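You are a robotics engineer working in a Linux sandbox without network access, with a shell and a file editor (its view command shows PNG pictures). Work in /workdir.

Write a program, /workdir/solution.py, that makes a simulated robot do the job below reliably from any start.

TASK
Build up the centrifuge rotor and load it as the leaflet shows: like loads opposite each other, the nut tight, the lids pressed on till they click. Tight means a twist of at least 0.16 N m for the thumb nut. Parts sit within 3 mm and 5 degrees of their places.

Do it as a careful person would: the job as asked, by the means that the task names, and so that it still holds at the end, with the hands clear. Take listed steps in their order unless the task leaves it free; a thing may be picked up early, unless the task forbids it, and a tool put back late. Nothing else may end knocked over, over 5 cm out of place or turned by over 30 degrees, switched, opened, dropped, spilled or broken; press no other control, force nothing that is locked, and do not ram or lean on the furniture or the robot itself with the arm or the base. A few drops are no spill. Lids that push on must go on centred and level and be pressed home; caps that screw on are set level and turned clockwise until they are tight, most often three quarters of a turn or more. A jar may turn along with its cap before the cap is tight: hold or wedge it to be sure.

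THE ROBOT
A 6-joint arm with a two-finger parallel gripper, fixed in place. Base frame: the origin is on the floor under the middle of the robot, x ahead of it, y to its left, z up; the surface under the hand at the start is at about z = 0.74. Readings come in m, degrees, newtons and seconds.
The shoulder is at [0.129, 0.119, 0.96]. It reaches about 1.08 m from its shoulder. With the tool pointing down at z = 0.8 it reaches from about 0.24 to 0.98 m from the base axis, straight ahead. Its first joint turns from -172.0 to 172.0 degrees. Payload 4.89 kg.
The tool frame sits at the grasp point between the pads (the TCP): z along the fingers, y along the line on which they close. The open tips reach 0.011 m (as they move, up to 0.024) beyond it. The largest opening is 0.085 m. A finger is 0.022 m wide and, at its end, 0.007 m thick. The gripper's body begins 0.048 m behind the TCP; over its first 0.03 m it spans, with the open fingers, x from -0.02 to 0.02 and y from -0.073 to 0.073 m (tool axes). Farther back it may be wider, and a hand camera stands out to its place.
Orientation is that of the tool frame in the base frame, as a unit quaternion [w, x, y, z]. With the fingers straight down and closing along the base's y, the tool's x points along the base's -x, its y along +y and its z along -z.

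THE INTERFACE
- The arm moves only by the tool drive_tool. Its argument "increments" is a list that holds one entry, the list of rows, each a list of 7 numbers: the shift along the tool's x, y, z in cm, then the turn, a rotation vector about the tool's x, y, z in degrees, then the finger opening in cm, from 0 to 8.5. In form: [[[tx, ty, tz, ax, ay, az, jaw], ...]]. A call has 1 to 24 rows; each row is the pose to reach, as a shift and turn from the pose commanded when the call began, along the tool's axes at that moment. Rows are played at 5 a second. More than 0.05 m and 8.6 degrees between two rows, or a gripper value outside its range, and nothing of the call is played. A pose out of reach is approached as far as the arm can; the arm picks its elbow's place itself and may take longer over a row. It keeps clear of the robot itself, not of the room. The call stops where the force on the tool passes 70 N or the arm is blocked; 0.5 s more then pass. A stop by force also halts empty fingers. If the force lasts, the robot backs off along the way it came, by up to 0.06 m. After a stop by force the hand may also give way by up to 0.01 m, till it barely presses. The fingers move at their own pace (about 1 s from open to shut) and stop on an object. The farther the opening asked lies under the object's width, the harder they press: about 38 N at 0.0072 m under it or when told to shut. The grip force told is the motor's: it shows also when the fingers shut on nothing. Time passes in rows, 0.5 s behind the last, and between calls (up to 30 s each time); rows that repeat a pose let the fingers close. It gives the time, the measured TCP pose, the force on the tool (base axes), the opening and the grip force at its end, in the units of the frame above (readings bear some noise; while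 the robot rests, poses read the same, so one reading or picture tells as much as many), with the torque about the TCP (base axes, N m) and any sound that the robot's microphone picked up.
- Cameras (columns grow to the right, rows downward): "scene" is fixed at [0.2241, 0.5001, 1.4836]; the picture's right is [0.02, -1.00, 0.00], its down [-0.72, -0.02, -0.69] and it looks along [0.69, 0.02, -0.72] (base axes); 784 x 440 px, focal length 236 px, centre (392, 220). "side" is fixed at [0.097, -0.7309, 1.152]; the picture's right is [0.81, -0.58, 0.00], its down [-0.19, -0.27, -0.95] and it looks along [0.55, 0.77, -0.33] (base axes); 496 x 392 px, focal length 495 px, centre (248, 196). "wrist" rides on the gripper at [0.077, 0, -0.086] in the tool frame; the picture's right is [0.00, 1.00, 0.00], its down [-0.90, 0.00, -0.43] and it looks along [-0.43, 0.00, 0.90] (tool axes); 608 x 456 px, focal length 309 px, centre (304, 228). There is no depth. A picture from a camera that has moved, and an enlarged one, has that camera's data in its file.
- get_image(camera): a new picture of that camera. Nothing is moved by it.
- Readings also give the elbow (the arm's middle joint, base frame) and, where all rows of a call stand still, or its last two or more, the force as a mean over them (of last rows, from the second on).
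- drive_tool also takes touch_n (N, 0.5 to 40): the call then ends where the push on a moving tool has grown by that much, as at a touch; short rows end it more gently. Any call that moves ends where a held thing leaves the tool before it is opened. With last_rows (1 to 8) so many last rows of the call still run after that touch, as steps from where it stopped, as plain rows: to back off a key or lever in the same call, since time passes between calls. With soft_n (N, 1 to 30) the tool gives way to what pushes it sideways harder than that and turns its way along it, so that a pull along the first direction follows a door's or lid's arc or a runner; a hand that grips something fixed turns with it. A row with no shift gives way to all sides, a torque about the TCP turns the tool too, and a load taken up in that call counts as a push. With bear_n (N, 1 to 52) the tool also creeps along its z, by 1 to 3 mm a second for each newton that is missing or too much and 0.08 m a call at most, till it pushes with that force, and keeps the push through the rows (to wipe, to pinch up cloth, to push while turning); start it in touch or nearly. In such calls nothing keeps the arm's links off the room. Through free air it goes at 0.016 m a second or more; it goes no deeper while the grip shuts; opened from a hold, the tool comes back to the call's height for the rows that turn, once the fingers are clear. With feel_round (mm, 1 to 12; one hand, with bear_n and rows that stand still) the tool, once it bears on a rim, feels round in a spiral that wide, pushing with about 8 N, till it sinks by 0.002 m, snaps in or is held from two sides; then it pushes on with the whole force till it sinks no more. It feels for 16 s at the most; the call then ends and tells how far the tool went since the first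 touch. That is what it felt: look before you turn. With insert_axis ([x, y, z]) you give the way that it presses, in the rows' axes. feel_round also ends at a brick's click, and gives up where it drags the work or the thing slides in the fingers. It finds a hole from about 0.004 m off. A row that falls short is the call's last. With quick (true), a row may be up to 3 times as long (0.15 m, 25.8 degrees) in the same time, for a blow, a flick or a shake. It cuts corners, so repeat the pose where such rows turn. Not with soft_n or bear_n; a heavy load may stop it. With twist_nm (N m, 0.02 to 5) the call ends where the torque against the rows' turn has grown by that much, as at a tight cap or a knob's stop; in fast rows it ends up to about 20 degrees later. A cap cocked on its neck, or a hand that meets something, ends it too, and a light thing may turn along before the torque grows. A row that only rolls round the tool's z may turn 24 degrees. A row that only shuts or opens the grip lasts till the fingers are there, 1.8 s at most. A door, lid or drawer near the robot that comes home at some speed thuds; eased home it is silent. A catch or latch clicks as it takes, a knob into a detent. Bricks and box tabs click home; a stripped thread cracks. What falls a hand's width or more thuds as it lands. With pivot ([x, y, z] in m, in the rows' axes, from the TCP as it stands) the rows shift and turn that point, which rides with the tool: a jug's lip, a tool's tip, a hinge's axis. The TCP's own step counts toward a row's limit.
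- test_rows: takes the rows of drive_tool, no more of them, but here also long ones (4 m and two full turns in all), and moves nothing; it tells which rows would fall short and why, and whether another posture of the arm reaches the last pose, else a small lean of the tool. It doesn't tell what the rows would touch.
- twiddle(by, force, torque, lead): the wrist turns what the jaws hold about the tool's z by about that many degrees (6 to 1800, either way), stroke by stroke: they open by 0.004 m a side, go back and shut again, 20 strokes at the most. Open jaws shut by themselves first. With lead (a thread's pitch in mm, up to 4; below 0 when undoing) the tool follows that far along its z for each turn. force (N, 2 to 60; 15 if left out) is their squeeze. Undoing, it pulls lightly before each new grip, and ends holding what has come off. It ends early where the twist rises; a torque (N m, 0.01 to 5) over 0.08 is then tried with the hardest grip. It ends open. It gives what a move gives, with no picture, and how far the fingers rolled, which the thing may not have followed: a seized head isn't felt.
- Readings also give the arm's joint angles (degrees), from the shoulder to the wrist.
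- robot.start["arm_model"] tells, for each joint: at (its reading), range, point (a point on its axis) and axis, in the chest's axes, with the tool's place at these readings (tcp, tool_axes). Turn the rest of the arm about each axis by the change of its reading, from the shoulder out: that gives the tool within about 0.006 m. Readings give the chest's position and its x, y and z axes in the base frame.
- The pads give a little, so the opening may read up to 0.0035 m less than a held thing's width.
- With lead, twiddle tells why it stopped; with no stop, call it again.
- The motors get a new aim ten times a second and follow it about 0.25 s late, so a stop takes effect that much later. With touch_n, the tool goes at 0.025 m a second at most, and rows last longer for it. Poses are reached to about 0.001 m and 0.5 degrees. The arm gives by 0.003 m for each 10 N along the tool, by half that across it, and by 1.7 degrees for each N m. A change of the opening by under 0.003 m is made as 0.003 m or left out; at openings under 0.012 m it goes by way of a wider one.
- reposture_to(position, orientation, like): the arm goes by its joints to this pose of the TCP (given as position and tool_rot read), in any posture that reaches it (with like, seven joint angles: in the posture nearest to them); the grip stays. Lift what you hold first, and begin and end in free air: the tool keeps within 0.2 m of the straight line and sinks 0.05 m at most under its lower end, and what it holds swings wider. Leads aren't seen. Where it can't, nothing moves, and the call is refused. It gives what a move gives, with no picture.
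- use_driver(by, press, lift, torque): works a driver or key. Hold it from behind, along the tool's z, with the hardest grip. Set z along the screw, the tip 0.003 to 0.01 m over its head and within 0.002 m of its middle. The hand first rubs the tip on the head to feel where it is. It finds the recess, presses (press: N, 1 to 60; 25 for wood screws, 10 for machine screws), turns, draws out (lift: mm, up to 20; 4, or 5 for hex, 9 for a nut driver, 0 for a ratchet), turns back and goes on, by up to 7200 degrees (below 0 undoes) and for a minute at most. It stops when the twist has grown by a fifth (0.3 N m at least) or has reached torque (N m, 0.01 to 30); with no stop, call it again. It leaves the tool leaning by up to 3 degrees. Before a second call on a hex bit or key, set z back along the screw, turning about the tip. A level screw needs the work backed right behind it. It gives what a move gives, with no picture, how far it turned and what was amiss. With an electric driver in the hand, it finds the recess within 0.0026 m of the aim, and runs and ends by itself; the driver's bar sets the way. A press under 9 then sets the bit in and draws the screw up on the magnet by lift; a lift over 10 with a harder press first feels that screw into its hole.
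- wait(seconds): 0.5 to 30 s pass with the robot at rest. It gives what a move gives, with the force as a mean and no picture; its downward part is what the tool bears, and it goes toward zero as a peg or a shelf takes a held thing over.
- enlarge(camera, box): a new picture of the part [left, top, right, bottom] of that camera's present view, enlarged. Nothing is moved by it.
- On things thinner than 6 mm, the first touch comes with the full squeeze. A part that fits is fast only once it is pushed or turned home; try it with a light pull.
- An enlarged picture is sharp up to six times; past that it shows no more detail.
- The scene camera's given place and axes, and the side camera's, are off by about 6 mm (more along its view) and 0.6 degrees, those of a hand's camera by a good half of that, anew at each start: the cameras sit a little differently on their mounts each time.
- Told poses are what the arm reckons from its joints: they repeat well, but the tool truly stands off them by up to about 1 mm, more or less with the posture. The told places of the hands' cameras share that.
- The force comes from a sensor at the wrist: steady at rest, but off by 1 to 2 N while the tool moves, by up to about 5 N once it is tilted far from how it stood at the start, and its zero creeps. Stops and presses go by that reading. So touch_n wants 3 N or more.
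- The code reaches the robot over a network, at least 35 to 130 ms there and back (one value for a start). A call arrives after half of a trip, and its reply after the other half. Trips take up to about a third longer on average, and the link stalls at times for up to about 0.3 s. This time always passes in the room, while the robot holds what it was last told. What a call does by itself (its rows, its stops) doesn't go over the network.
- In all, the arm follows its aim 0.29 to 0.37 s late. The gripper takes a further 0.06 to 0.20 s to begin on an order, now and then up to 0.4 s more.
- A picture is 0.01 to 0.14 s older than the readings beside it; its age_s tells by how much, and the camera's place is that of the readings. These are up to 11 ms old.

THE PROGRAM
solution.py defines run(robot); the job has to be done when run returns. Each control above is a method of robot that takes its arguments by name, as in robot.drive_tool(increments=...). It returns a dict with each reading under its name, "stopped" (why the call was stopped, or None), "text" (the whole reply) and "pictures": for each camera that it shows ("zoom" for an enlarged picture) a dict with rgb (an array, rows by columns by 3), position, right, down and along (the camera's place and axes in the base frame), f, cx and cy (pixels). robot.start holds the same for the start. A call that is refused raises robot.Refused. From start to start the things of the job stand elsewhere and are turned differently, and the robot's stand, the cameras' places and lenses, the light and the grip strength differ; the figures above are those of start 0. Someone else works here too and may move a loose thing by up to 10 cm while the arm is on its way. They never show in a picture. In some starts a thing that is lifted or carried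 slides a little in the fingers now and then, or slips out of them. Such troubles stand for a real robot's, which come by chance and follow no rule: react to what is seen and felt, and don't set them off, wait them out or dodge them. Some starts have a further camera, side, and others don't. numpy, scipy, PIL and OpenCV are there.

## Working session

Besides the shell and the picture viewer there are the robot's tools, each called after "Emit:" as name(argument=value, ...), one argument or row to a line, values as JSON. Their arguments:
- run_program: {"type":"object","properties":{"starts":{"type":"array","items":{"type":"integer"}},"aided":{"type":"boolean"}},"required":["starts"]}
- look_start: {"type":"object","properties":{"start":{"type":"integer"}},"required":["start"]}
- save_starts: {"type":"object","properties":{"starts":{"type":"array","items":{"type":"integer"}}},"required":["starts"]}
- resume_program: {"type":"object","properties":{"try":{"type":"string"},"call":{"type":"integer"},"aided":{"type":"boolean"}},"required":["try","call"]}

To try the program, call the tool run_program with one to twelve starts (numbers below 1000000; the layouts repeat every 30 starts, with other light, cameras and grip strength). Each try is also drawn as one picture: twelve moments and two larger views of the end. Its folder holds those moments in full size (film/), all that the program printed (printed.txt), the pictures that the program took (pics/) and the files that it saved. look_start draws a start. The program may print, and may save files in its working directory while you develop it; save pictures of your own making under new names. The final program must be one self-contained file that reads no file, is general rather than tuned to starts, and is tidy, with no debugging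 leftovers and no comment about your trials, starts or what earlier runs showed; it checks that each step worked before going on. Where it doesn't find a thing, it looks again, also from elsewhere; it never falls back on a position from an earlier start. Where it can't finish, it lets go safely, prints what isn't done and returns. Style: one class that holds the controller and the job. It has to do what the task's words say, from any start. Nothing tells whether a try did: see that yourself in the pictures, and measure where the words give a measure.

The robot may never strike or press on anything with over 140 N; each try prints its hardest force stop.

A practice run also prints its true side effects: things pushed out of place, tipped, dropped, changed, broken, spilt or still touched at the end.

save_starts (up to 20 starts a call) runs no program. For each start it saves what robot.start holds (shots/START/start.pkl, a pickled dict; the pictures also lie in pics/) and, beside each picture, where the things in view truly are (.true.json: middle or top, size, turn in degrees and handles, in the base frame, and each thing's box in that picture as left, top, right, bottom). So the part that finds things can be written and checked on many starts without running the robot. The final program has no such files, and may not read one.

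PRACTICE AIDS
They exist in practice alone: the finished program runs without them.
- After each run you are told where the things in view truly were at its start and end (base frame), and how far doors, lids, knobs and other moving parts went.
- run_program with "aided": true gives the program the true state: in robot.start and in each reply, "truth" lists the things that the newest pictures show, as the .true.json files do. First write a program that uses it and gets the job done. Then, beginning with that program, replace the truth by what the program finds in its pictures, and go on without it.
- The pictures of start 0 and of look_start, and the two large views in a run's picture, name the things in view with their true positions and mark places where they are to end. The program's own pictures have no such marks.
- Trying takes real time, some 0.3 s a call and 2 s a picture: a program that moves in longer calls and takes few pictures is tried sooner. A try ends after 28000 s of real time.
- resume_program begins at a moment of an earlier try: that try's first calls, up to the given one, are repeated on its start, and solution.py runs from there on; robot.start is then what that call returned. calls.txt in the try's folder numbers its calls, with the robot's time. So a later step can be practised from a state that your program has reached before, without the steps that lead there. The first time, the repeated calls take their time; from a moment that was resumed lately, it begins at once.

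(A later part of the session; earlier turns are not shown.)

Emit:
run_program(
  starts=[149,150,151,152,153,154,155],
)

```text
start 149: the program ran to its end; ended at 1241 s after 634 calls; force stops 0; side effects: none; picture: runs/038_start149/film.png
truly, at the start (base frame, m): rotor stand middle [0.567, 0.164, 0.787], turned -91.0 degrees; centrifuge rotor middle [0.635, 0.546, 0.758], turned 131.0 degrees; rotor bucket middle [0.587, 0.363, 0.773], turned -143.0 degrees; tube adapter middle [0.56, -0.127, 0.776], turned -127.0 degrees; culture tube middle [0.641, -0.013, 0.795], turned -90.0 degrees; culture tube middle [0.641, -0.063, 0.795], turned -90.0 degrees; rotor bucket middle [0.425, 0.317, 0.773], turned -157.0 degrees; tube adapter middle [0.459, -0.072, 0.776], turned 142.0 degrees; culture tube middle [0.693, -0.013, 0.795], turned -90.0 degrees; culture tube middle [0.693, -0.063, 0.795], turned -90.0 degrees; rotor bucket middle [0.731, 0.143, 0.773], turned -90.0 degrees; tube adapter middle [0.413, 0.07, 0.776], turned 23.0 degrees; specimen bottle middle [0.552, 0.004, 0.79], turned -115.0 degrees; rotor bucket middle [0.477, 0.411, 0.773], turned 82.0 degrees; tube adapter middle [0.633, -0.204, 0.776], turned 98.0 degrees; specimen bottle middle [0.753, 0.046, 0.79], turned 167.0 degrees
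truly, at the end (base frame, m): rotor stand middle [0.567, 0.164, 0.787], turned -91.0 degrees; centrifuge rotor middle [0.567, 0.164, 0.804], turned 89.0 degrees; rotor bucket middle [0.633, 0.163, 0.785], turned -91.0 degrees; tube adapter middle [0.634, 0.163, 0.792], turned -92.0 degrees; culture tube middle [0.502, 0.153, 0.812], turned -34.0 degrees; culture tube middle [0.634, 0.151, 0.812], turned -64.0 degrees; rotor bucket middle [0.501, 0.166, 0.785], turned -91.0 degrees; tube adapter middle [0.502, 0.166, 0.792], turned -91.0 degrees; culture tube middle [0.635, 0.176, 0.812], turned 23.0 degrees; culture tube middle [0.503, 0.179, 0.812], turned 49.0 degrees; rotor bucket middle [0.566, 0.097, 0.785], turned 179.0 degrees; tube adapter middle [0.57, 0.23, 0.792], turned -1.0 degrees; specimen bottle middle [0.567, 0.099, 0.812], turned -111.0 degrees; rotor bucket middle [0.569, 0.23, 0.785], turned -1.0 degrees; tube adapter middle [0.567, 0.097, 0.792], turned 179.0 degrees; specimen bottle middle [0.569, 0.231, 0.812], turned -175.0 degrees
The rotor is built up and loaded.

start 150: the program ran to its end; ended at 1180 s after 620 calls; force stops 0; side effects: none; picture: runs/038_start150/film.png
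truly, at the start (base frame, m): rotor stand middle [0.588, 0.177, 0.787], turned 29.0 degrees; centrifuge rotor middle [0.604, 0.607, 0.758], turned 131.0 degrees; rotor bucket middle [0.421, 0.241, 0.773], turned -91.0 degrees; tube adapter middle [0.762, 0.128, 0.776], turned -11.0 degrees; culture tube middle [0.655, -0.031, 0.795], turned -95.0 degrees; culture tube middle [0.651, -0.081, 0.795], turned -95.0 degrees; rotor bucket middle [0.564, 0.382, 0.773], turned -93.0 degrees; tube adapter middle [0.452, -0.057, 0.776], turned 128.0 degrees; culture tube middle [0.707, -0.035, 0.795], turned -95.0 degrees; culture tube middle [0.703, -0.085, 0.795], turned -95.0 degrees; rotor bucket middle [0.783, 0.442, 0.773], turned -52.0 degrees; tube adapter middle [0.777, 0.236, 0.776], turned -21.0 degrees; specimen bottle middle [0.469, -0.32, 0.79], turned -103.0 degrees; rotor bucket middle [0.439, 0.58, 0.773], turned -103.0 degrees; tube adapter middle [0.845, -0.176, 0.776], turned 89.0 degrees; specimen bottle middle [0.586, -0.052, 0.79], turned -108.0 degrees
truly, at the end (base frame, m): rotor stand middle [0.588, 0.177, 0.787], turned 29.0 degrees; centrifuge rotor middle [0.588, 0.177, 0.804], turned 118.0 degrees; rotor bucket middle [0.529, 0.145, 0.785], turned 118.0 degrees; tube adapter middle [0.645, 0.209, 0.792], turned -62.0 degrees; culture tube middle [0.537, 0.136, 0.812], turned -108.0 degrees; culture tube middle [0.638, 0.219, 0.812], turned -65.0 degrees; rotor bucket middle [0.557, 0.236, 0.785], turned -152.0 degrees; tube adapter middle [0.529, 0.146, 0.792], turned 118.0 degrees; culture tube middle [0.65, 0.197, 0.812], turned -155.0 degrees; culture tube middle [0.525, 0.158, 0.812], turned -26.0 degrees; rotor bucket middle [0.619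, 0.12, 0.785], turned 28.0 degrees; tube adapter middle [0.62, 0.12, 0.792], turned 28.0 degrees; specimen bottle middle [0.62, 0.119, 0.812], turned -57.0 degrees; rotor bucket middle [0.646, 0.209, 0.785], turned 118.0 degrees; tube adapter middle [0.557, 0.237, 0.792], turned -152.0 degrees; specimen bottle middle [0.557, 0.238, 0.812], turned -101.0 degrees
Setback: the lid is not where it was.
The rotor is built up and loaded.

start 151: the program ran to its end; ended at 1142 s after 622 calls; force stops 0; side effects: none; picture: runs/038_start151/film.png
truly, at the start (base frame, m): rotor stand middle [0.647, 0.212, 0.787], turned -89.0 degrees; centrifuge rotor middle [0.711, 0.615, 0.758], turned 161.0 degrees; rotor bucket middle [0.487, 0.288, 0.773], turned 117.0 degrees; tube adapter middle [0.53, -0.327, 0.776], turned -95.0 degrees; culture tube middle [0.664, 0.01, 0.795], turned -90.0 degrees; culture tube middle [0.664, -0.04, 0.795], turned -90.0 degrees; rotor bucket middle [0.432, 0.502, 0.773], turned -129.0 degrees; tube adapter middle [0.47, -0.082, 0.776], turned 13.0 degrees; culture tube middle [0.716, 0.01, 0.795], turned -90.0 degrees; culture tube middle [0.716, -0.04, 0.795], turned -90.0 degrees; rotor bucket middle [0.647, 0.405, 0.773], turned -122.0 degrees; tube adapter middle [0.46, 0.18, 0.776], turned -138.0 degrees; specimen bottle middle [0.807, 0.055, 0.79], turned -134.0 degrees; rotor bucket middle [0.517, 0.576, 0.773], turned 108.0 degrees; tube adapter middle [0.839, -0.236, 0.776], turned 142.0 degrees; specimen bottle middle [0.879, -0.063, 0.79], turned -106.0 degrees
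truly, at the end (base frame, m): rotor stand middle [0.647, 0.212, 0.787], turned -89.0 degrees; centrifuge rotor middle [0.647, 0.212, 0.804], turned 91.0 degrees; rotor bucket middle [0.646, 0.278, 0.785], turned -179.0 degrees; tube adapter middle [0.713, 0.212, 0.792], turned 91.0 degrees; culture tube middle [0.58, 0.197, 0.812], turned -51.0 degrees; culture tube middle [0.712, 0.2, 0.812], turned -76.0 degrees; rotor bucket middle [0.714, 0.213, 0.785], turned -89.0 degrees; tube adapter middle [0.581, 0.209, 0.792], turned 91.0 degrees; culture tube middle [0.58, 0.221, 0.812], turned -30.0 degrees; culture tube middle [0.711, 0.224, 0.812], turned 20.0 degrees; rotor bucket middle [0.581, 0.21, 0.785], turned -89.0 degrees; tube adapter middle [0.647, 0.279, 0.792], turned -179.0 degrees; specimen bottle middle [0.647, 0.279, 0.812], turned -128.0 degrees; rotor bucket middle [0.648, 0.146, 0.785], turned 1.0 degrees; tube adapter middle [0.648, 0.146, 0.792], turned -179.0 degrees; specimen bottle middle [0.648, 0.145, 0.812], turned -122.0 degrees
The rotor is built up and loaded.

start 152: the program ran to its end; ended at 1190 s after 632 calls; force stops 0; side effects: none; picture: runs/038_start152/film.png
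truly, at the start (base frame, m): rotor stand middle [0.62, 0.235, 0.787], turned -90.0 degrees; centrifuge rotor middle [0.684, 0.542, 0.758], turned -159.0 degrees; rotor bucket middle [0.48, 0.453, 0.773], turned -168.0 degrees; tube adapter middle [0.829, -0.12, 0.776], turned -76.0 degrees; culture tube middle [0.664, 0.06, 0.795], turned -90.0 degrees; culture tube middle [0.664, 0.01, 0.795], turned -90.0 degrees; rotor bucket middle [0.455, 0.572, 0.773], turned 169.0 degrees; tube adapter middle [0.448, 0.077, 0.776], turned -169.0 degrees; culture tube middle [0.716, 0.06, 0.795], turned -90.0 degrees; culture tube middle [0.716, 0.01, 0.795], turned -90.0 degrees; rotor bucket middle [0.585, 0.387, 0.773], turned 157.0 degrees; tube adapter middle [0.579, 0.017, 0.776], turned 140.0 degrees; specimen bottle middle [0.534, 0.09, 0.79], turned -155.0 degrees; rotor bucket middle [0.54, 0.585, 0.773], turned -90.0 degrees; tube adapter middle [0.475, 0.193, 0.776], turned 157.0 degrees; specimen bottle middle [0.782, 0.254, 0.79], turned -176.0 degrees
truly, at the end (base frame, m): rotor stand middle [0.62, 0.235, 0.787], turned -90.0 degrees; centrifuge rotor middle [0.62, 0.235, 0.804], turned 180.0 degrees; rotor bucket middle [0.553, 0.236, 0.785], turned 90.0 degrees; tube adapter middle [0.686, 0.236, 0.792], turned 90.0 degrees; culture tube middle [0.555, 0.224, 0.812], turned -52.0 degrees; culture tube middle [0.685, 0.249, 0.812], turned 14.0 degrees; rotor bucket middle [0.62, 0.169, 0.785], turned 180.0 degrees; tube adapter middle [0.554, 0.236, 0.792], turned -90.0 degrees; culture tube middle [0.556, 0.249, 0.812], turned 30.0 degrees; culture tube middle [0.685, 0.224, 0.812], turned -78.0 degrees; rotor bucket middle [0.687, 0.236, 0.785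], turned -90.0 degrees; tube adapter middle [0.62, 0.17, 0.792], turned 180.0 degrees; specimen bottle middle [0.621, 0.302, 0.812], turned -123.0 degrees; rotor bucket middle [0.621, 0.301, 0.785], turned -180.0 degrees; tube adapter middle [0.621, 0.301, 0.792], turned -180.0 degrees; specimen bottle middle [0.62, 0.17, 0.812], turned -176.0 degrees
Setback: the bucket is not where it was.
The rotor is built up and loaded.

start 153: the program ran to its end; ended at 1292 s after 696 calls; force stops 0; side effects: none; picture: runs/038_start153/film.png
truly, at the start (base frame, m): rotor stand middle [0.623, 0.17, 0.787], turned 5.0 degrees; centrifuge rotor middle [0.697, 0.51, 0.758], turned -161.0 degrees; rotor bucket middle [0.456, 0.565, 0.773], turned 82.0 degrees; tube adapter middle [0.493, -0.063, 0.776], turned 104.0 degrees; culture tube middle [0.705, -0.013, 0.795], turned -93.0 degrees; culture tube middle [0.703, -0.063, 0.795], turned -93.0 degrees; rotor bucket middle [0.461, 0.178, 0.773], turned 147.0 degrees; tube adapter middle [0.665, -0.198, 0.776], turned -5.0 degrees; culture tube middle [0.757, -0.016, 0.795], turned -93.0 degrees; culture tube middle [0.755, -0.066, 0.795], turned -93.0 degrees; rotor bucket middle [0.529, 0.332, 0.773], turned 50.0 degrees; tube adapter middle [0.776, 0.092, 0.776], turned 148.0 degrees; specimen bottle middle [0.825, -0.195, 0.79], turned 118.0 degrees; rotor bucket middle [0.504, 0.434, 0.773], turned -83.0 degrees; tube adapter middle [0.596, -0.235, 0.776], turned 82.0 degrees; specimen bottle middle [0.586, -0.025, 0.79], turned 99.0 degrees
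truly, at the end (base frame, m): rotor stand middle [0.623, 0.17, 0.787], turned 5.0 degrees; centrifuge rotor middle [0.623, 0.17, 0.804], turned -175.0 degrees; rotor bucket middle [0.689, 0.176, 0.785], turned -85.0 degrees; tube adapter middle [0.689, 0.176, 0.792], turned 95.0 degrees; culture tube middle [0.69, 0.163, 0.812], turned -172.0 degrees; culture tube middle [0.688, 0.188, 0.812], turned -56.0 degrees; rotor bucket middle [0.618, 0.236, 0.785], turned -175.0 degrees; tube adapter middle [0.557, 0.164, 0.792], turned -85.0 degrees; culture tube middle [0.557, 0.178, 0.812], turned -121.0 degrees; culture tube middle [0.559, 0.153, 0.812], turned -169.0 degrees; rotor bucket middle [0.556, 0.164, 0.785], turned -85.0 degrees; tube adapter middle [0.628, 0.105, 0.792], turned -175.0 degrees; specimen bottle middle [0.629, 0.104, 0.812], turned 166.0 degrees; rotor bucket middle [0.628, 0.106, 0.785], turned -175.0 degrees; tube adapter middle [0.619, 0.237, 0.792], turned -175.0 degrees; specimen bottle middle [0.618, 0.238, 0.812], turned 138.0 degrees
Setback: the bucket slipped out of the fingers.
Setback: the lid is not where it was.
The rotor is built up and loaded.

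start 154: the program ran to its end; ended at 1261 s after 634 calls; force stops 0; side effects: none; picture: runs/038_start154/film.png
truly, at the start (base frame, m): rotor stand middle [0.532, 0.24, 0.787], turned 166.0 degrees; centrifuge rotor middle [0.613, 0.58, 0.758], turned -96.0 degrees; rotor bucket middle [0.394, 0.405, 0.773], turned 161.0 degrees; tube adapter middle [0.338, -0.134, 0.776], turned 129.0 degrees; culture tube middle [0.57, 0.067, 0.795], turned -94.0 degrees; culture tube middle [0.567, 0.017, 0.795], turned -94.0 degrees; rotor bucket middle [0.345, 0.548, 0.773], turned 57.0 degrees; tube adapter middle [0.297, -0.007, 0.776], turned -28.0 degrees; culture tube middle [0.622, 0.064, 0.795], turned -94.0 degrees; culture tube middle [0.619, 0.014, 0.795], turned -94.0 degrees; rotor bucket middle [0.291, 0.697, 0.773], turned -7.0 degrees; tube adapter middle [0.521, -0.123, 0.776], turned -48.0 degrees; specimen bottle middle [0.442, 0.041, 0.79], turned -62.0 degrees; rotor bucket middle [0.448, 0.663, 0.773], turned -172.0 degrees; tube adapter middle [0.426, -0.094, 0.776], turned 41.0 degrees; specimen bottle middle [0.299, 0.075, 0.79], turned -127.0 degrees
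truly, at the end (base frame, m): rotor stand middle [0.532, 0.24, 0.787], turned 166.0 degrees; centrifuge rotor middle [0.532, 0.24, 0.804], turned -104.0 degrees; rotor bucket middle [0.548, 0.304, 0.785], turned 166.0 degrees; tube adapter middle [0.468, 0.257, 0.792], turned -105.0 degrees; culture tube middle [0.47, 0.269, 0.812], turned -47.0 degrees; culture tube middle [0.594, 0.21, 0.812], turned -80.0 degrees; rotor bucket middle [0.595, 0.223, 0.785], turned 75.0 degrees; tube adapter middle [0.596, 0.223, 0.792], turned 75.0 degrees; culture tube middle [0.6, 0.235, 0.812], turned -23.0 degrees; culture tube middle [0.464, 0.245, 0.812], turned -110.0 degrees; rotor bucket middle [0.469, 0.256, 0.785], turned 76.0 degrees; tube adapter middle [0.516, 0.176, 0.792], turned -15.0 degrees; specimen bottle middle [0.516, 0.176, 0.812], turned -44.0 degrees; rotor bucket middle [0.515, 0.177, 0.785], turned 165.0 degrees; tube adapter middle [0.548, 0.305, 0.792], turned -14.0 degrees; specimen bottle middle [0.548, 0.306, 0.812], turned -133.0 degrees
The rotor is built up and loaded.

start 155: the program ran to its end; ended at 1112 s after 605 calls; force stops 0; side effects: none; picture: runs/038_start155/film.png
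truly, at the start (base frame, m): rotor stand middle [0.644, 0.101, 0.787], turned -90.0 degrees; centrifuge rotor middle [0.782, 0.485, 0.758], turned -132.0 degrees; rotor bucket middle [0.479, 0.274, 0.773], turned 69.0 degrees; tube adapter middle [0.794, -0.078, 0.776], turned -118.0 degrees; culture tube middle [0.664, -0.04, 0.795], turned -90.0 degrees; culture tube middle [0.664, -0.09, 0.795], turned -90.0 degrees; rotor bucket middle [0.623, 0.473, 0.773], turned 85.0 degrees; tube adapter middle [0.558, -0.333, 0.776], turned 50.0 degrees; culture tube middle [0.716, -0.04, 0.795], turned -90.0 degrees; culture tube middle [0.716, -0.09, 0.795], turned -90.0 degrees; rotor bucket middle [0.501, 0.421, 0.773], turned -171.0 degrees; tube adapter middle [0.5, -0.104, 0.776], turned 86.0 degrees; specimen bottle middle [0.552, -0.071, 0.79], turned 7.0 degrees; rotor bucket middle [0.506, 0.552, 0.773], turned -33.0 degrees; tube adapter middle [0.521, -0.213, 0.776], turned 75.0 degrees; specimen bottle middle [0.799, 0.069, 0.79], turned -76.0 degrees
truly, at the end (base frame, m): rotor stand middle [0.644, 0.101, 0.787], turned -90.0 degrees; centrifuge rotor middle [0.644, 0.101, 0.804], turned -179.0 degrees; rotor bucket middle [0.71, 0.103, 0.785], turned -89.0 degrees; tube adapter middle [0.71, 0.103, 0.792], turned -89.0 degrees; culture tube middle [0.579, 0.113, 0.812], turned -36.0 degrees; culture tube middle [0.58, 0.089, 0.812], turned -152.0 degrees; rotor bucket middle [0.645, 0.035, 0.785], turned 0.0 degrees; tube adapter middle [0.578, 0.101, 0.792], turned 91.0 degrees; culture tube middle [0.711, 0.09, 0.812], turned -50.0 degrees; culture tube middle [0.711, 0.116, 0.812], turned -168.0 degrees; rotor bucket middle [0.577, 0.1, 0.785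], turned 91.0 degrees; tube adapter middle [0.643, 0.167, 0.792], turned -179.0 degrees; specimen bottle middle [0.643, 0.165, 0.812], turned 20.0 degrees; rotor bucket middle [0.643, 0.167, 0.785], turned 1.0 degrees; tube adapter middle [0.645, 0.035, 0.792], turned -180.0 degrees; specimen bottle middle [0.645, 0.033, 0.812], turned -69.0 degrees
The rotor is built up and loaded.
```

```bash
cd /workdir; python3 tmp/ends.py '038_*'; ls runs/038_start149 runs/038_start149/film; cat tmp/ends.py
```

```text
runs/038_start149:
calls.txt
film
film.png
pics
printed.txt
solution.py

runs/038_start149/film:
00_0s.png
01_26s.png
02_65s.png
03_116s.png
04_148s.png
05_248s.png
06_413s.png
07_513s.png
08_633s.png
09_780s.png
10_1028s.png
11_1241s.png
import sys,glob
from PIL import Image
ds=sorted(d for a in sys.argv[1:] for d in glob.glob('/workdir/runs/'+a))
W=Image.new('RGB',(4*480,((len(ds)+3)//4)*400))
for i,d in enumerate(ds):
    fs=sorted(glob.glob(d+'/pics/*_zoom.png'),key=lambda f:int(f.split('/')[-1].split('_')[0]))
    im=Image.open(d+'/film.png').crop((693,600,1226,1000)).resize((480,360),Image.LANCZOS)
    W.paste(im,(480*(i%4),400*(i//4)))
W.save('/workdir/tmp/m.png')
```

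View /workdir/tmp/m.png

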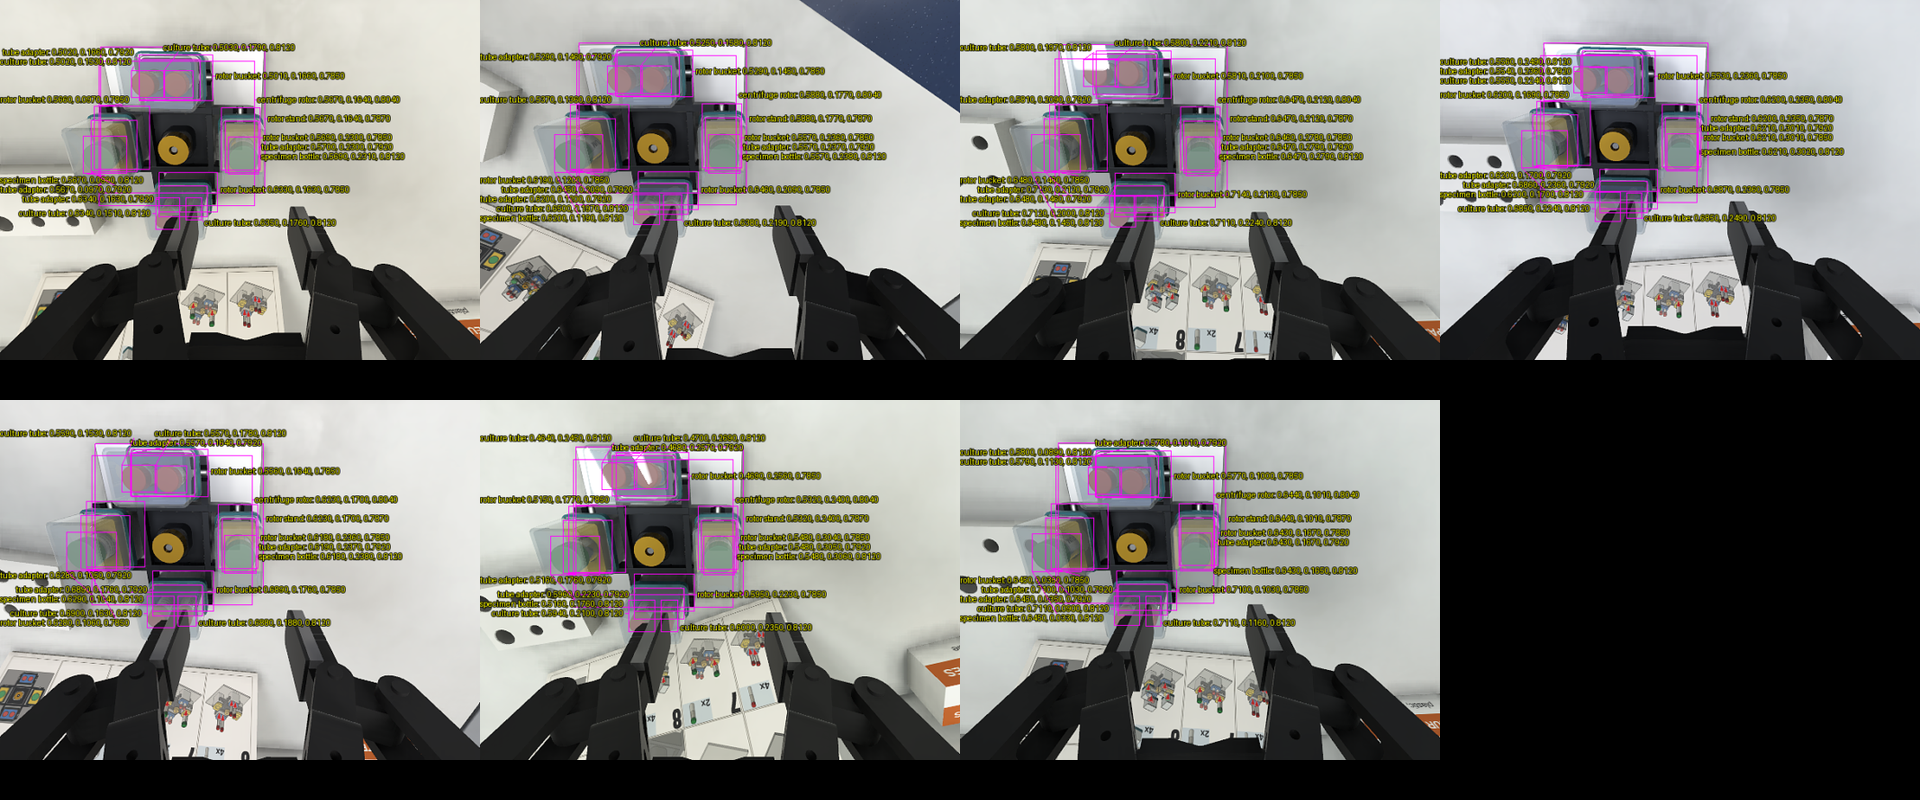

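Emit:
run_program(
  starts=[156,157,158,159,160,161,162],
)

```text
start 156: the program ran to its end; ended at 1377 s after 750 calls; force stops 0; side effects: none; picture: runs/039_start156/film.png
truly, at the start (base frame, m): rotor stand middle [0.61, 0.3, 0.787], turned -94.0 degrees; centrifuge rotor middle [0.811, 0.636, 0.758], turned 67.0 degrees; rotor bucket middle [0.455, 0.49, 0.773], turned -89.0 degrees; tube adapter middle [0.654, -0.064, 0.776], turned -96.0 degrees; culture tube middle [0.658, 0.133, 0.795], turned -82.0 degrees; culture tube middle [0.665, 0.083, 0.795], turned -82.0 degrees; rotor bucket middle [0.514, 0.127, 0.773], turned 68.0 degrees; tube adapter middle [0.553, -0.109, 0.776], turned 105.0 degrees; culture tube middle [0.71, 0.14, 0.795], turned -82.0 degrees; culture tube middle [0.717, 0.09, 0.795], turned -82.0 degrees; rotor bucket middle [0.705, 0.476, 0.773], turned 94.0 degrees; tube adapter middle [0.785, 0.366, 0.776], turned -38.0 degrees; specimen bottle middle [0.774, 0.281, 0.79], turned -59.0 degrees; rotor bucket middle [0.558, 0.648, 0.773], turned 3.0 degrees; tube adapter middle [0.591, 0.074, 0.776], turned 93.0 degrees; specimen bottle middle [0.464, 0.246, 0.79], turned -20.0 degrees
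truly, at the end (base frame, m): rotor stand middle [0.61, 0.3, 0.787], turned -94.0 degrees; centrifuge rotor middle [0.61, 0.3, 0.804], turned -4.0 degrees; rotor bucket middle [0.675, 0.296, 0.785], turned -94.0 degrees; tube adapter middle [0.676, 0.295, 0.792], turned 86.0 degrees; culture tube middle [0.546, 0.317, 0.812], turned 38.0 degrees; culture tube middle [0.676, 0.283, 0.812], turned -36.0 degrees; rotor bucket middle [0.606, 0.232, 0.786], turned -4.0 degrees; tube adapter middle [0.544, 0.305, 0.792], turned -94.0 degrees; culture tube middle [0.677, 0.308, 0.812], turned 4.0 degrees; culture tube middle [0.543, 0.292, 0.812], turned -17.0 degrees; rotor bucket middle [0.614, 0.366, 0.785], turned -4.0 degrees; tube adapter middle [0.606, 0.233, 0.793], turned -4.0 degrees; specimen bottle middle [0.614, 0.367, 0.812], turned -35.0 degrees; rotor bucket middle [0.543, 0.305, 0.785], turned 86.0 degrees; tube adapter middle [0.615, 0.367, 0.792], turned 177.0 degrees; specimen bottle middle [0.606, 0.235, 0.812], turned -27.0 degrees
Setback: the rotor slipped out of the fingers.
Setback: the bucket is not where it was.
Setback: the yellow adapter slipped out of the fingers.
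The rotor is built up and loaded.

start 157: the program ran to its end; ended at 1186 s after 643 calls; force stops 0; side effects: none; picture: runs/039_start157/film.png
truly, at the start (base frame, m): rotor stand middle [0.483, 0.119, 0.787], turned -179.0 degrees; centrifuge rotor middle [0.575, 0.514, 0.758], turned 71.0 degrees; rotor bucket middle [0.381, 0.357, 0.773], turned 174.0 degrees; tube adapter middle [0.396, 0.263, 0.776], turned -38.0 degrees; culture tube middle [0.555, -0.036, 0.795], turned -94.0 degrees; culture tube middle [0.551, -0.086, 0.795], turned -94.0 degrees; rotor bucket middle [0.602, 0.316, 0.773], turned 155.0 degrees; tube adapter middle [0.353, -0.04, 0.776], turned -22.0 degrees; culture tube middle [0.607, -0.039, 0.795], turned -94.0 degrees; culture tube middle [0.603, -0.089, 0.795], turned -94.0 degrees; rotor bucket middle [0.503, 0.325, 0.773], turned -116.0 degrees; tube adapter middle [0.461, -0.204, 0.776], turned -74.0 degrees; specimen bottle middle [0.71, 0.066, 0.79], turned 163.0 degrees; rotor bucket middle [0.378, 0.453, 0.773], turned -7.0 degrees; tube adapter middle [0.468, -0.023, 0.776], turned -115.0 degrees; specimen bottle middle [0.646, 0.097, 0.79], turned 91.0 degrees
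truly, at the end (base frame, m): rotor stand middle [0.483, 0.119, 0.787], turned -179.0 degrees; centrifuge rotor middle [0.483, 0.119, 0.804], turned 1.0 degrees; rotor bucket middle [0.417, 0.118, 0.785], turned 91.0 degrees; tube adapter middle [0.417, 0.118, 0.792], turned -89.0 degrees; culture tube middle [0.416, 0.131, 0.812], turned -46.0 degrees; culture tube middle [0.548, 0.134, 0.812], turned -70.0 degrees; rotor bucket middle [0.482, 0.185, 0.785], turned -179.0 degrees; tube adapter middle [0.549, 0.121, 0.792], turned -88.0 degrees; culture tube middle [0.549, 0.108, 0.812], turned -161.0 degrees; culture tube middle [0.415, 0.106, 0.812], turned 153.0 degrees; rotor bucket middle [0.549, 0.12, 0.785], turned 91.0 degrees; tube adapter middle [0.484, 0.053, 0.792], turned 1.0 degrees; specimen bottle middle [0.484, 0.054, 0.812], turned 94.0 degrees; rotor bucket middle [0.484, 0.053, 0.785], turned 1.0 degrees; tube adapter middle [0.482, 0.186, 0.792], turned -179.0 degrees; specimen bottle middle [0.482, 0.186, 0.812], turned 84.0 degrees
Setback: the bucket did not come between the fingers.
The rotor is built up and loaded.

start 158: the program ran to its end; ended at 1098 s after 623 calls; force stops 0; side effects: none; picture: runs/039_start158/film.png
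truly, at the start (base frame, m): rotor stand middle [0.479, 0.134, 0.787], turned 2.0 degrees; centrifuge rotor middle [0.784, 0.471, 0.758], turned 143.0 degrees; rotor bucket middle [0.395, 0.362, 0.773], turned -38.0 degrees; tube adapter middle [0.392, -0.065, 0.776], turned -102.0 degrees; culture tube middle [0.688, -0.097, 0.795], turned -108.0 degrees; culture tube middle [0.673, -0.145, 0.795], turned -108.0 degrees; rotor bucket middle [0.568, 0.386, 0.773], turned -84.0 degrees; tube adapter middle [0.509, -0.021, 0.776], turned 49.0 degrees; culture tube middle [0.738, -0.113, 0.795], turned -108.0 degrees; culture tube middle [0.722, -0.161, 0.795], turned -108.0 degrees; rotor bucket middle [0.684, 0.153, 0.773], turned 131.0 degrees; tube adapter middle [0.525, -0.291, 0.776], turned 81.0 degrees; specimen bottle middle [0.478, -0.116, 0.79], turned 150.0 degrees; rotor bucket middle [0.506, 0.548, 0.773], turned -141.0 degrees; tube adapter middle [0.576, -0.222, 0.776], turned 174.0 degrees; specimen bottle middle [0.566, -0.14, 0.79], turned -155.0 degrees
truly, at the end (base frame, m): rotor stand middle [0.479, 0.134, 0.787], turned 2.0 degrees; centrifuge rotor middle [0.479, 0.134, 0.804], turned 92.0 degrees; rotor bucket middle [0.48, 0.069, 0.785], turned 2.0 degrees; tube adapter middle [0.545, 0.137, 0.792], turned -87.0 degrees; culture tube middle [0.413, 0.144, 0.812], turned -44.0 degrees; culture tube middle [0.414, 0.119, 0.812], turned -174.0 degrees; rotor bucket middle [0.476, 0.2, 0.785], turned -178.0 degrees; tube adapter middle [0.412, 0.131, 0.792], turned -88.0 degrees; culture tube middle [0.544, 0.149, 0.812], turned -46.0 degrees; culture tube middle [0.545, 0.125, 0.812], turned 179.0 degrees; rotor bucket middle [0.545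, 0.137, 0.785], turned 92.0 degrees; tube adapter middle [0.476, 0.2, 0.792], turned -177.0 degrees; specimen bottle middle [0.476, 0.201, 0.812], turned -155.0 degrees; rotor bucket middle [0.412, 0.132, 0.785], turned 92.0 degrees; tube adapter middle [0.48, 0.069, 0.792], turned -178.0 degrees; specimen bottle middle [0.48, 0.067, 0.812], turned -123.0 degrees
Setback: the nut did not come between the fingers.
The rotor is built up and loaded.

start 159: the program ran to its end; ended at 1148 s after 620 calls; force stops 0; side effects: none; picture: runs/039_start159/film.png
truly, at the start (base frame, m): rotor stand middle [0.481, 0.293, 0.787], turned -89.0 degrees; centrifuge rotor middle [0.548, 0.568, 0.758], turned 89.0 degrees; rotor bucket middle [0.353, 0.451, 0.773], turned 0.0 degrees; tube adapter middle [0.324, 0.246, 0.776], turned 81.0 degrees; culture tube middle [0.452, 0.084, 0.795], turned -68.0 degrees; culture tube middle [0.471, 0.038, 0.795], turned -68.0 degrees; rotor bucket middle [0.295, 0.552, 0.773], turned 17.0 degrees; tube adapter middle [0.296, -0.119, 0.776], turned 22.0 degrees; culture tube middle [0.5, 0.104, 0.795], turned -68.0 degrees; culture tube middle [0.519, 0.057, 0.795], turned -68.0 degrees; rotor bucket middle [0.447, 0.44, 0.773], turned -172.0 degrees; tube adapter middle [0.379, -0.136, 0.776], turned 96.0 degrees; specimen bottle middle [0.676, 0.0, 0.79], turned 64.0 degrees; rotor bucket middle [0.396, 0.534, 0.773], turned 20.0 degrees; tube adapter middle [0.311, 0.16, 0.776], turned -122.0 degrees; specimen bottle middle [0.617, 0.176, 0.79], turned -47.0 degrees
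truly, at the end (base frame, m): rotor stand middle [0.481, 0.293, 0.787], turned -89.0 degrees; centrifuge rotor middle [0.481, 0.293, 0.804], turned 91.0 degrees; rotor bucket middle [0.481, 0.359, 0.785], turned 1.0 degrees; tube adapter middle [0.415, 0.292, 0.792], turned 90.0 degrees; culture tube middle [0.548, 0.307, 0.812], turned 19.0 degrees; culture tube middle [0.548, 0.282, 0.812], turned -56.0 degrees; rotor bucket middle [0.547, 0.295, 0.785], turned 91.0 degrees; tube adapter middle [0.547, 0.294, 0.792], turned 91.0 degrees; culture tube middle [0.415, 0.279, 0.812], turned -9.0 degrees; culture tube middle [0.416, 0.304, 0.812], turned 27.0 degrees; rotor bucket middle [0.482, 0.227, 0.785], turned -179.0 degrees; tube adapter middle [0.482, 0.227, 0.792], turned -179.0 degrees; specimen bottle middle [0.483, 0.227, 0.812], turned 67.0 degrees; rotor bucket middle [0.415, 0.292, 0.785], turned 91.0 degrees; tube adapter middle [0.481, 0.36, 0.792], turned -179.0 degrees; specimen bottle middle [0.481, 0.361, 0.812], turned -6.0 degrees
Setback: the lid is not where it was.
The rotor is built up and loaded.

start 160: the program ran to its end; ended at 1287 s after 752 calls; force stops 0; side effects: none; picture: runs/039_start160/film.png
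truly, at the start (base frame, m): rotor stand middle [0.643, 0.134, 0.787], turned 17.0 degrees; centrifuge rotor middle [0.698, 0.364, 0.758], turned -93.0 degrees; rotor bucket middle [0.461, 0.336, 0.773], turned 97.0 degrees; tube adapter middle [0.508, -0.082, 0.776], turned -92.0 degrees; culture tube middle [0.664, -0.04, 0.795], turned -90.0 degrees; culture tube middle [0.664, -0.09, 0.795], turned -90.0 degrees; rotor bucket middle [0.467, 0.556, 0.773], turned 84.0 degrees; tube adapter middle [0.593, -0.106, 0.776], turned 90.0 degrees; culture tube middle [0.716, -0.04, 0.795], turned -90.0 degrees; culture tube middle [0.716, -0.09, 0.795], turned -90.0 degrees; rotor bucket middle [0.524, 0.338, 0.773], turned -91.0 degrees; tube adapter middle [0.796, -0.148, 0.776], turned -127.0 degrees; specimen bottle middle [0.616, -0.373, 0.79], turned -14.0 degrees; rotor bucket middle [0.587, 0.55, 0.773], turned -6.0 degrees; tube adapter middle [0.536, -0.221, 0.776], turned 131.0 degrees; specimen bottle middle [0.816, -0.251, 0.79], turned 169.0 degrees
truly, at the end (base frame, m): rotor stand middle [0.643, 0.134, 0.787], turned 17.0 degrees; centrifuge rotor middle [0.643, 0.134, 0.804], turned -73.0 degrees; rotor bucket middle [0.624, 0.198, 0.785], turned 17.0 degrees; tube adapter middle [0.58, 0.114, 0.792], turned -73.0 degrees; culture tube middle [0.701, 0.164, 0.812], turned -152.0 degrees; culture tube middle [0.583, 0.102, 0.812], turned -100.0 degrees; rotor bucket middle [0.581, 0.114, 0.785], turned -73.0 degrees; tube adapter middle [0.706, 0.153, 0.792], turned 107.0 degrees; culture tube middle [0.709, 0.14, 0.812], turned -90.0 degrees; culture tube middle [0.575, 0.126, 0.812], turned -64.0 degrees; rotor bucket middle [0.663, 0.07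, 0.785], turned -163.0 degrees; tube adapter middle [0.624, 0.198, 0.792], turned -163.0 degrees; specimen bottle middle [0.624, 0.197, 0.812], turned 39.0 degrees; rotor bucket middle [0.707, 0.153, 0.785], turned -73.0 degrees; tube adapter middle [0.663, 0.071, 0.792], turned -163.0 degrees; specimen bottle middle [0.663, 0.072, 0.812], turned 174.0 degrees
Setback: the lid is not where it was.
The rotor is built up and loaded.

start 161: the program ran to its end; ended at 1178 s after 615 calls; force stops 0; side effects: none; picture: runs/039_start161/film.png
truly, at the start (base frame, m): rotor stand middle [0.544, 0.129, 0.787], turned 174.0 degrees; centrifuge rotor middle [0.651, 0.532, 0.758], turned 101.0 degrees; rotor bucket middle [0.452, 0.383, 0.773], turned -122.0 degrees; tube adapter middle [0.357, -0.228, 0.776], turned 171.0 degrees; culture tube middle [0.53, -0.057, 0.795], turned -103.0 degrees; culture tube middle [0.519, -0.106, 0.795], turned -103.0 degrees; rotor bucket middle [0.375, 0.26, 0.773], turned -152.0 degrees; tube adapter middle [0.425, -0.134, 0.776], turned -41.0 degrees; culture tube middle [0.581, -0.069, 0.795], turned -103.0 degrees; culture tube middle [0.569, -0.118, 0.795], turned -103.0 degrees; rotor bucket middle [0.621, 0.353, 0.773], turned 84.0 degrees; tube adapter middle [0.378, -0.04, 0.776], turned -85.0 degrees; specimen bottle middle [0.675, -0.357, 0.79], turned -38.0 degrees; rotor bucket middle [0.453, 0.551, 0.773], turned -90.0 degrees; tube adapter middle [0.389, 0.117, 0.776], turned 140.0 degrees; specimen bottle middle [0.8, -0.158, 0.79], turned -68.0 degrees
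truly, at the end (base frame, m): rotor stand middle [0.544, 0.129, 0.787], turned 174.0 degrees; centrifuge rotor middle [0.544, 0.129, 0.804], turned 84.0 degrees; rotor bucket middle [0.609, 0.122, 0.785], turned -96.0 degrees; tube adapter middle [0.61, 0.122, 0.792], turned -96.0 degrees; culture tube middle [0.479, 0.15, 0.812], turned 46.0 degrees; culture tube middle [0.61, 0.11, 0.812], turned -80.0 degrees; rotor bucket middle [0.537, 0.061, 0.786], turned 174.0 degrees; tube adapter middle [0.479, 0.137, 0.792], turned 84.0 degrees; culture tube middle [0.476, 0.125, 0.812], turned -54.0 degrees; culture tube middle [0.612, 0.135, 0.812], turned 18.0 degrees; rotor bucket middle [0.552, 0.194, 0.785], turned 174.0 degrees; tube adapter middle [0.552, 0.195, 0.792], turned -6.0 degrees; specimen bottle middle [0.538, 0.065, 0.812], turned -19.0 degrees; rotor bucket middle [0.479, 0.136, 0.785], turned -96.0 degrees; tube adapter middle [0.538, 0.062, 0.793], turned 174.0 degrees; specimen bottle middle [0.552, 0.196, 0.812], turned -173.0 degrees
Setback: the lid is not where it was.
The rotor is built up and loaded.

start 162: the program ran to its end; ended at 1192 s after 622 calls; force stops 0; side effects: none; picture: runs/039_start162/film.png
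truly, at the start (base frame, m): rotor stand middle [0.587, 0.331, 0.787], turned -94.0 degrees; centrifuge rotor middle [0.646, 0.619, 0.758], turned -97.0 degrees; rotor bucket middle [0.388, 0.553, 0.773], turned -169.0 degrees; tube adapter middle [0.516, -0.099, 0.776], turned 91.0 degrees; culture tube middle [0.689, 0.182, 0.795], turned -107.0 degrees; culture tube middle [0.674, 0.134, 0.795], turned -107.0 degrees; rotor bucket middle [0.486, 0.587, 0.773], turned 9.0 degrees; tube adapter middle [0.571, 0.166, 0.776], turned 47.0 degrees; culture tube middle [0.738, 0.168, 0.795], turned -107.0 degrees; culture tube middle [0.724, 0.12, 0.795], turned -107.0 degrees; rotor bucket middle [0.424, 0.249, 0.773], turned 52.0 degrees; tube adapter middle [0.43, 0.336, 0.776], turned 54.0 degrees; specimen bottle middle [0.485, 0.047, 0.79], turned -106.0 degrees; rotor bucket middle [0.43, 0.674, 0.773], turned -37.0 degrees; tube adapter middle [0.577, 0.076, 0.776], turned 86.0 degrees; specimen bottle middle [0.486, -0.005, 0.79], turned -32.0 degrees
truly, at the end (base frame, m): rotor stand middle [0.587, 0.331, 0.787], turned -94.0 degrees; centrifuge rotor middle [0.587, 0.331, 0.804], turned -94.0 degrees; rotor bucket middle [0.521, 0.336, 0.785], turned -94.0 degrees; tube adapter middle [0.653, 0.326, 0.792], turned -94.0 degrees; culture tube middle [0.52, 0.348, 0.812], turned -57.0 degrees; culture tube middle [0.655, 0.339, 0.812], turned -22.0 degrees; rotor bucket middle [0.591, 0.397, 0.785], turned -4.0 degrees; tube adapter middle [0.52, 0.335, 0.792], turned 86.0 degrees; culture tube middle [0.519, 0.323, 0.812], turned -99.0 degrees; culture tube middle [0.653, 0.313, 0.812], turned -80.0 degrees; rotor bucket middle [0.652, 0.326, 0.785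], turned 86.0 degrees; tube adapter middle [0.583, 0.265, 0.792], turned -5.0 degrees; specimen bottle middle [0.583, 0.264, 0.812], turned -33.0 degrees; rotor bucket middle [0.582, 0.265, 0.785], turned -5.0 degrees; tube adapter middle [0.591, 0.398, 0.792], turned 176.0 degrees; specimen bottle middle [0.592, 0.398, 0.812], turned -5.0 degrees
The rotor is built up and loaded.
```

```bash
cd /workdir; python3 tmp/ends.py '039_*'; cp tmp/m.png tmp/m_ends.png; for s in 156 161; do ls runs/039_start$s/pics | sort -n | tail -24 | grep png | tr '\n' ' '; echo; tail -5 runs/039_start$s/calls.txt; done; grep -n "^BUCKET\|def bucket" -A22 dev/p2_kinds.py | head -60; grep -n "def empty_seats" -A26 dev/p2_kinds.py
```

```text
753_zoom.png 757_zoom.png 764_zoom.png 765_zoom.png 769_zoom.png 775_zoom.png 776_zoom.png 780_zoom.png 786_zoom.png 787_zoom.png 791_zoom.png 798_zoom.png 
746 1372.2 s drive_tool
747 1373.7 s drive_tool
748 1375.4 s drive_tool
749 1375.5 s enlarge
750 1376.7 s drive_tool
611_zoom.png 618_zoom.png 621_wrist.png 623_zoom.png 631_zoom.png 637_zoom.png 640_wrist.png 642_zoom.png 648_zoom.png 649_zoom.png 653_zoom.png 660_zoom.png 
611 1172.9 s drive_tool
612 1174.5 s drive_tool
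613 1176.2 s drive_tool
614 1176.3 s enlarge
615 1177.8 s drive_tool
67:def bucket_kind():
68-    wall = [ring(z, 29 - inset, 20 - inset, 6 - inset)
69-            for z, inset in [(0, 1.6), (2, 0), (65.3, 0), (66.3, 1), (66.3, 2), (65.3, 3), (64, 3)]]
70-    pin = loft([ring(29, 3.5)[::2], ring(36.3, 3.5)[::2], ring(37, 2.8)[::2]],
71-               shift(z=0.0492) @ turn('y', 90), skip=[1])
72-    return make_kind('bucket', 4, 'plain', 180, [loft(wall, spacing=3, skip=[6]), pin, moved(pin, turn('z', 180))],
73-                     [block(28, 19, (1, 63))], [block(29, 20, (0, 66.3)), block(37, 3.5, (45.7, 52.7))],
74-                     [turn('x', 90), turn('y', 80.3), turn('x', 180)],
75-                     [(90, 40, [61, 35]), (0, 58, [62, 30])])
76-
77-
78-def adapter_kind(paint, radius, holes):
79-    body = [ring(z, 25.55 - inset, 16.55 - inset, 2, 1) for z, inset in [(0, 1), (1.7, 0), (73, 0)]]
80-    bores = [loft([ring(73, radius + 4), ring(73, radius + 1), ring(72, radius), ring(70, radius)],
81-                  shift(x * MM), skip=[0, 3]) for x in holes]
82-    return make_kind(paint + ' adapter', 2, paint, 180, [loft(body, spacing=3), *bores],
83-                     [block(24.5, 15.5, (1, 71))], [block(25.6, 16.6, (0, 73))],
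84-                     [turn('x', 90), turn('y', 90), turn('x', 180)],
85-                     [(90, 33, [72, 45]), (0, 51, [72, 45])])
86-
87-
88-def vial_kind(name, count, paint, body, cap, shoulder, height):
89-    crown = [ring(height - 1 + np.sin(a), cap - 1 + np.cos(a)) for a in np.linspace(0, np.pi / 2, 5)]
124:def empty_seats():
125-    """The seats to fill, in the leaflet's order.
126-
127-    Each has its pose on the part that fills another seat (or on the stand), the height above
128-    that pose at which the two first meet, and how far the tool may lean there.
129-    """
130-    def seat(kind, on, pose, entry, lean=47):
131-        return Record(kind=kind, on=on, pose=pose, entry=entry, lean=lean, part=None, done=False)
132-
133-    rotor = seat(ROTOR, None, shift(z=0.046), 0.049)
134-    nut = seat(NUT, rotor, shift(z=0.045), 0.004)
135-    buckets = [seat(BUCKET, rotor, turn('z', a) @ shift(0, 0.0661, -0.0343), 0.057, 17) for a in (0, 180, 90, 270)]
136-    adapters = [seat(kind, bucket, shift(z=0.0036), 0.063, 17)
137-                for kind, bucket in zip((BLUE, BLUE, YELLOW, YELLOW), buckets)]
138-    tubes = [seat(TUBE, adapter, shift(x, 0, 0.0059), 0.067) for adapter in adapters[:2] for x in (-0.0125, 0.0125)]
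139-    bottles = [seat(BOTTLE, adapter, shift(z=0.0059), 0.067) for adapter in adapters[2:]]
140-    lids = [seat(LID, bucket, shift(z=0.0597), 0.017, 17) for bucket in buckets]
141-    return [rotor, nut, *buckets, *adapters, *tubes, *bottles, *lids]
```

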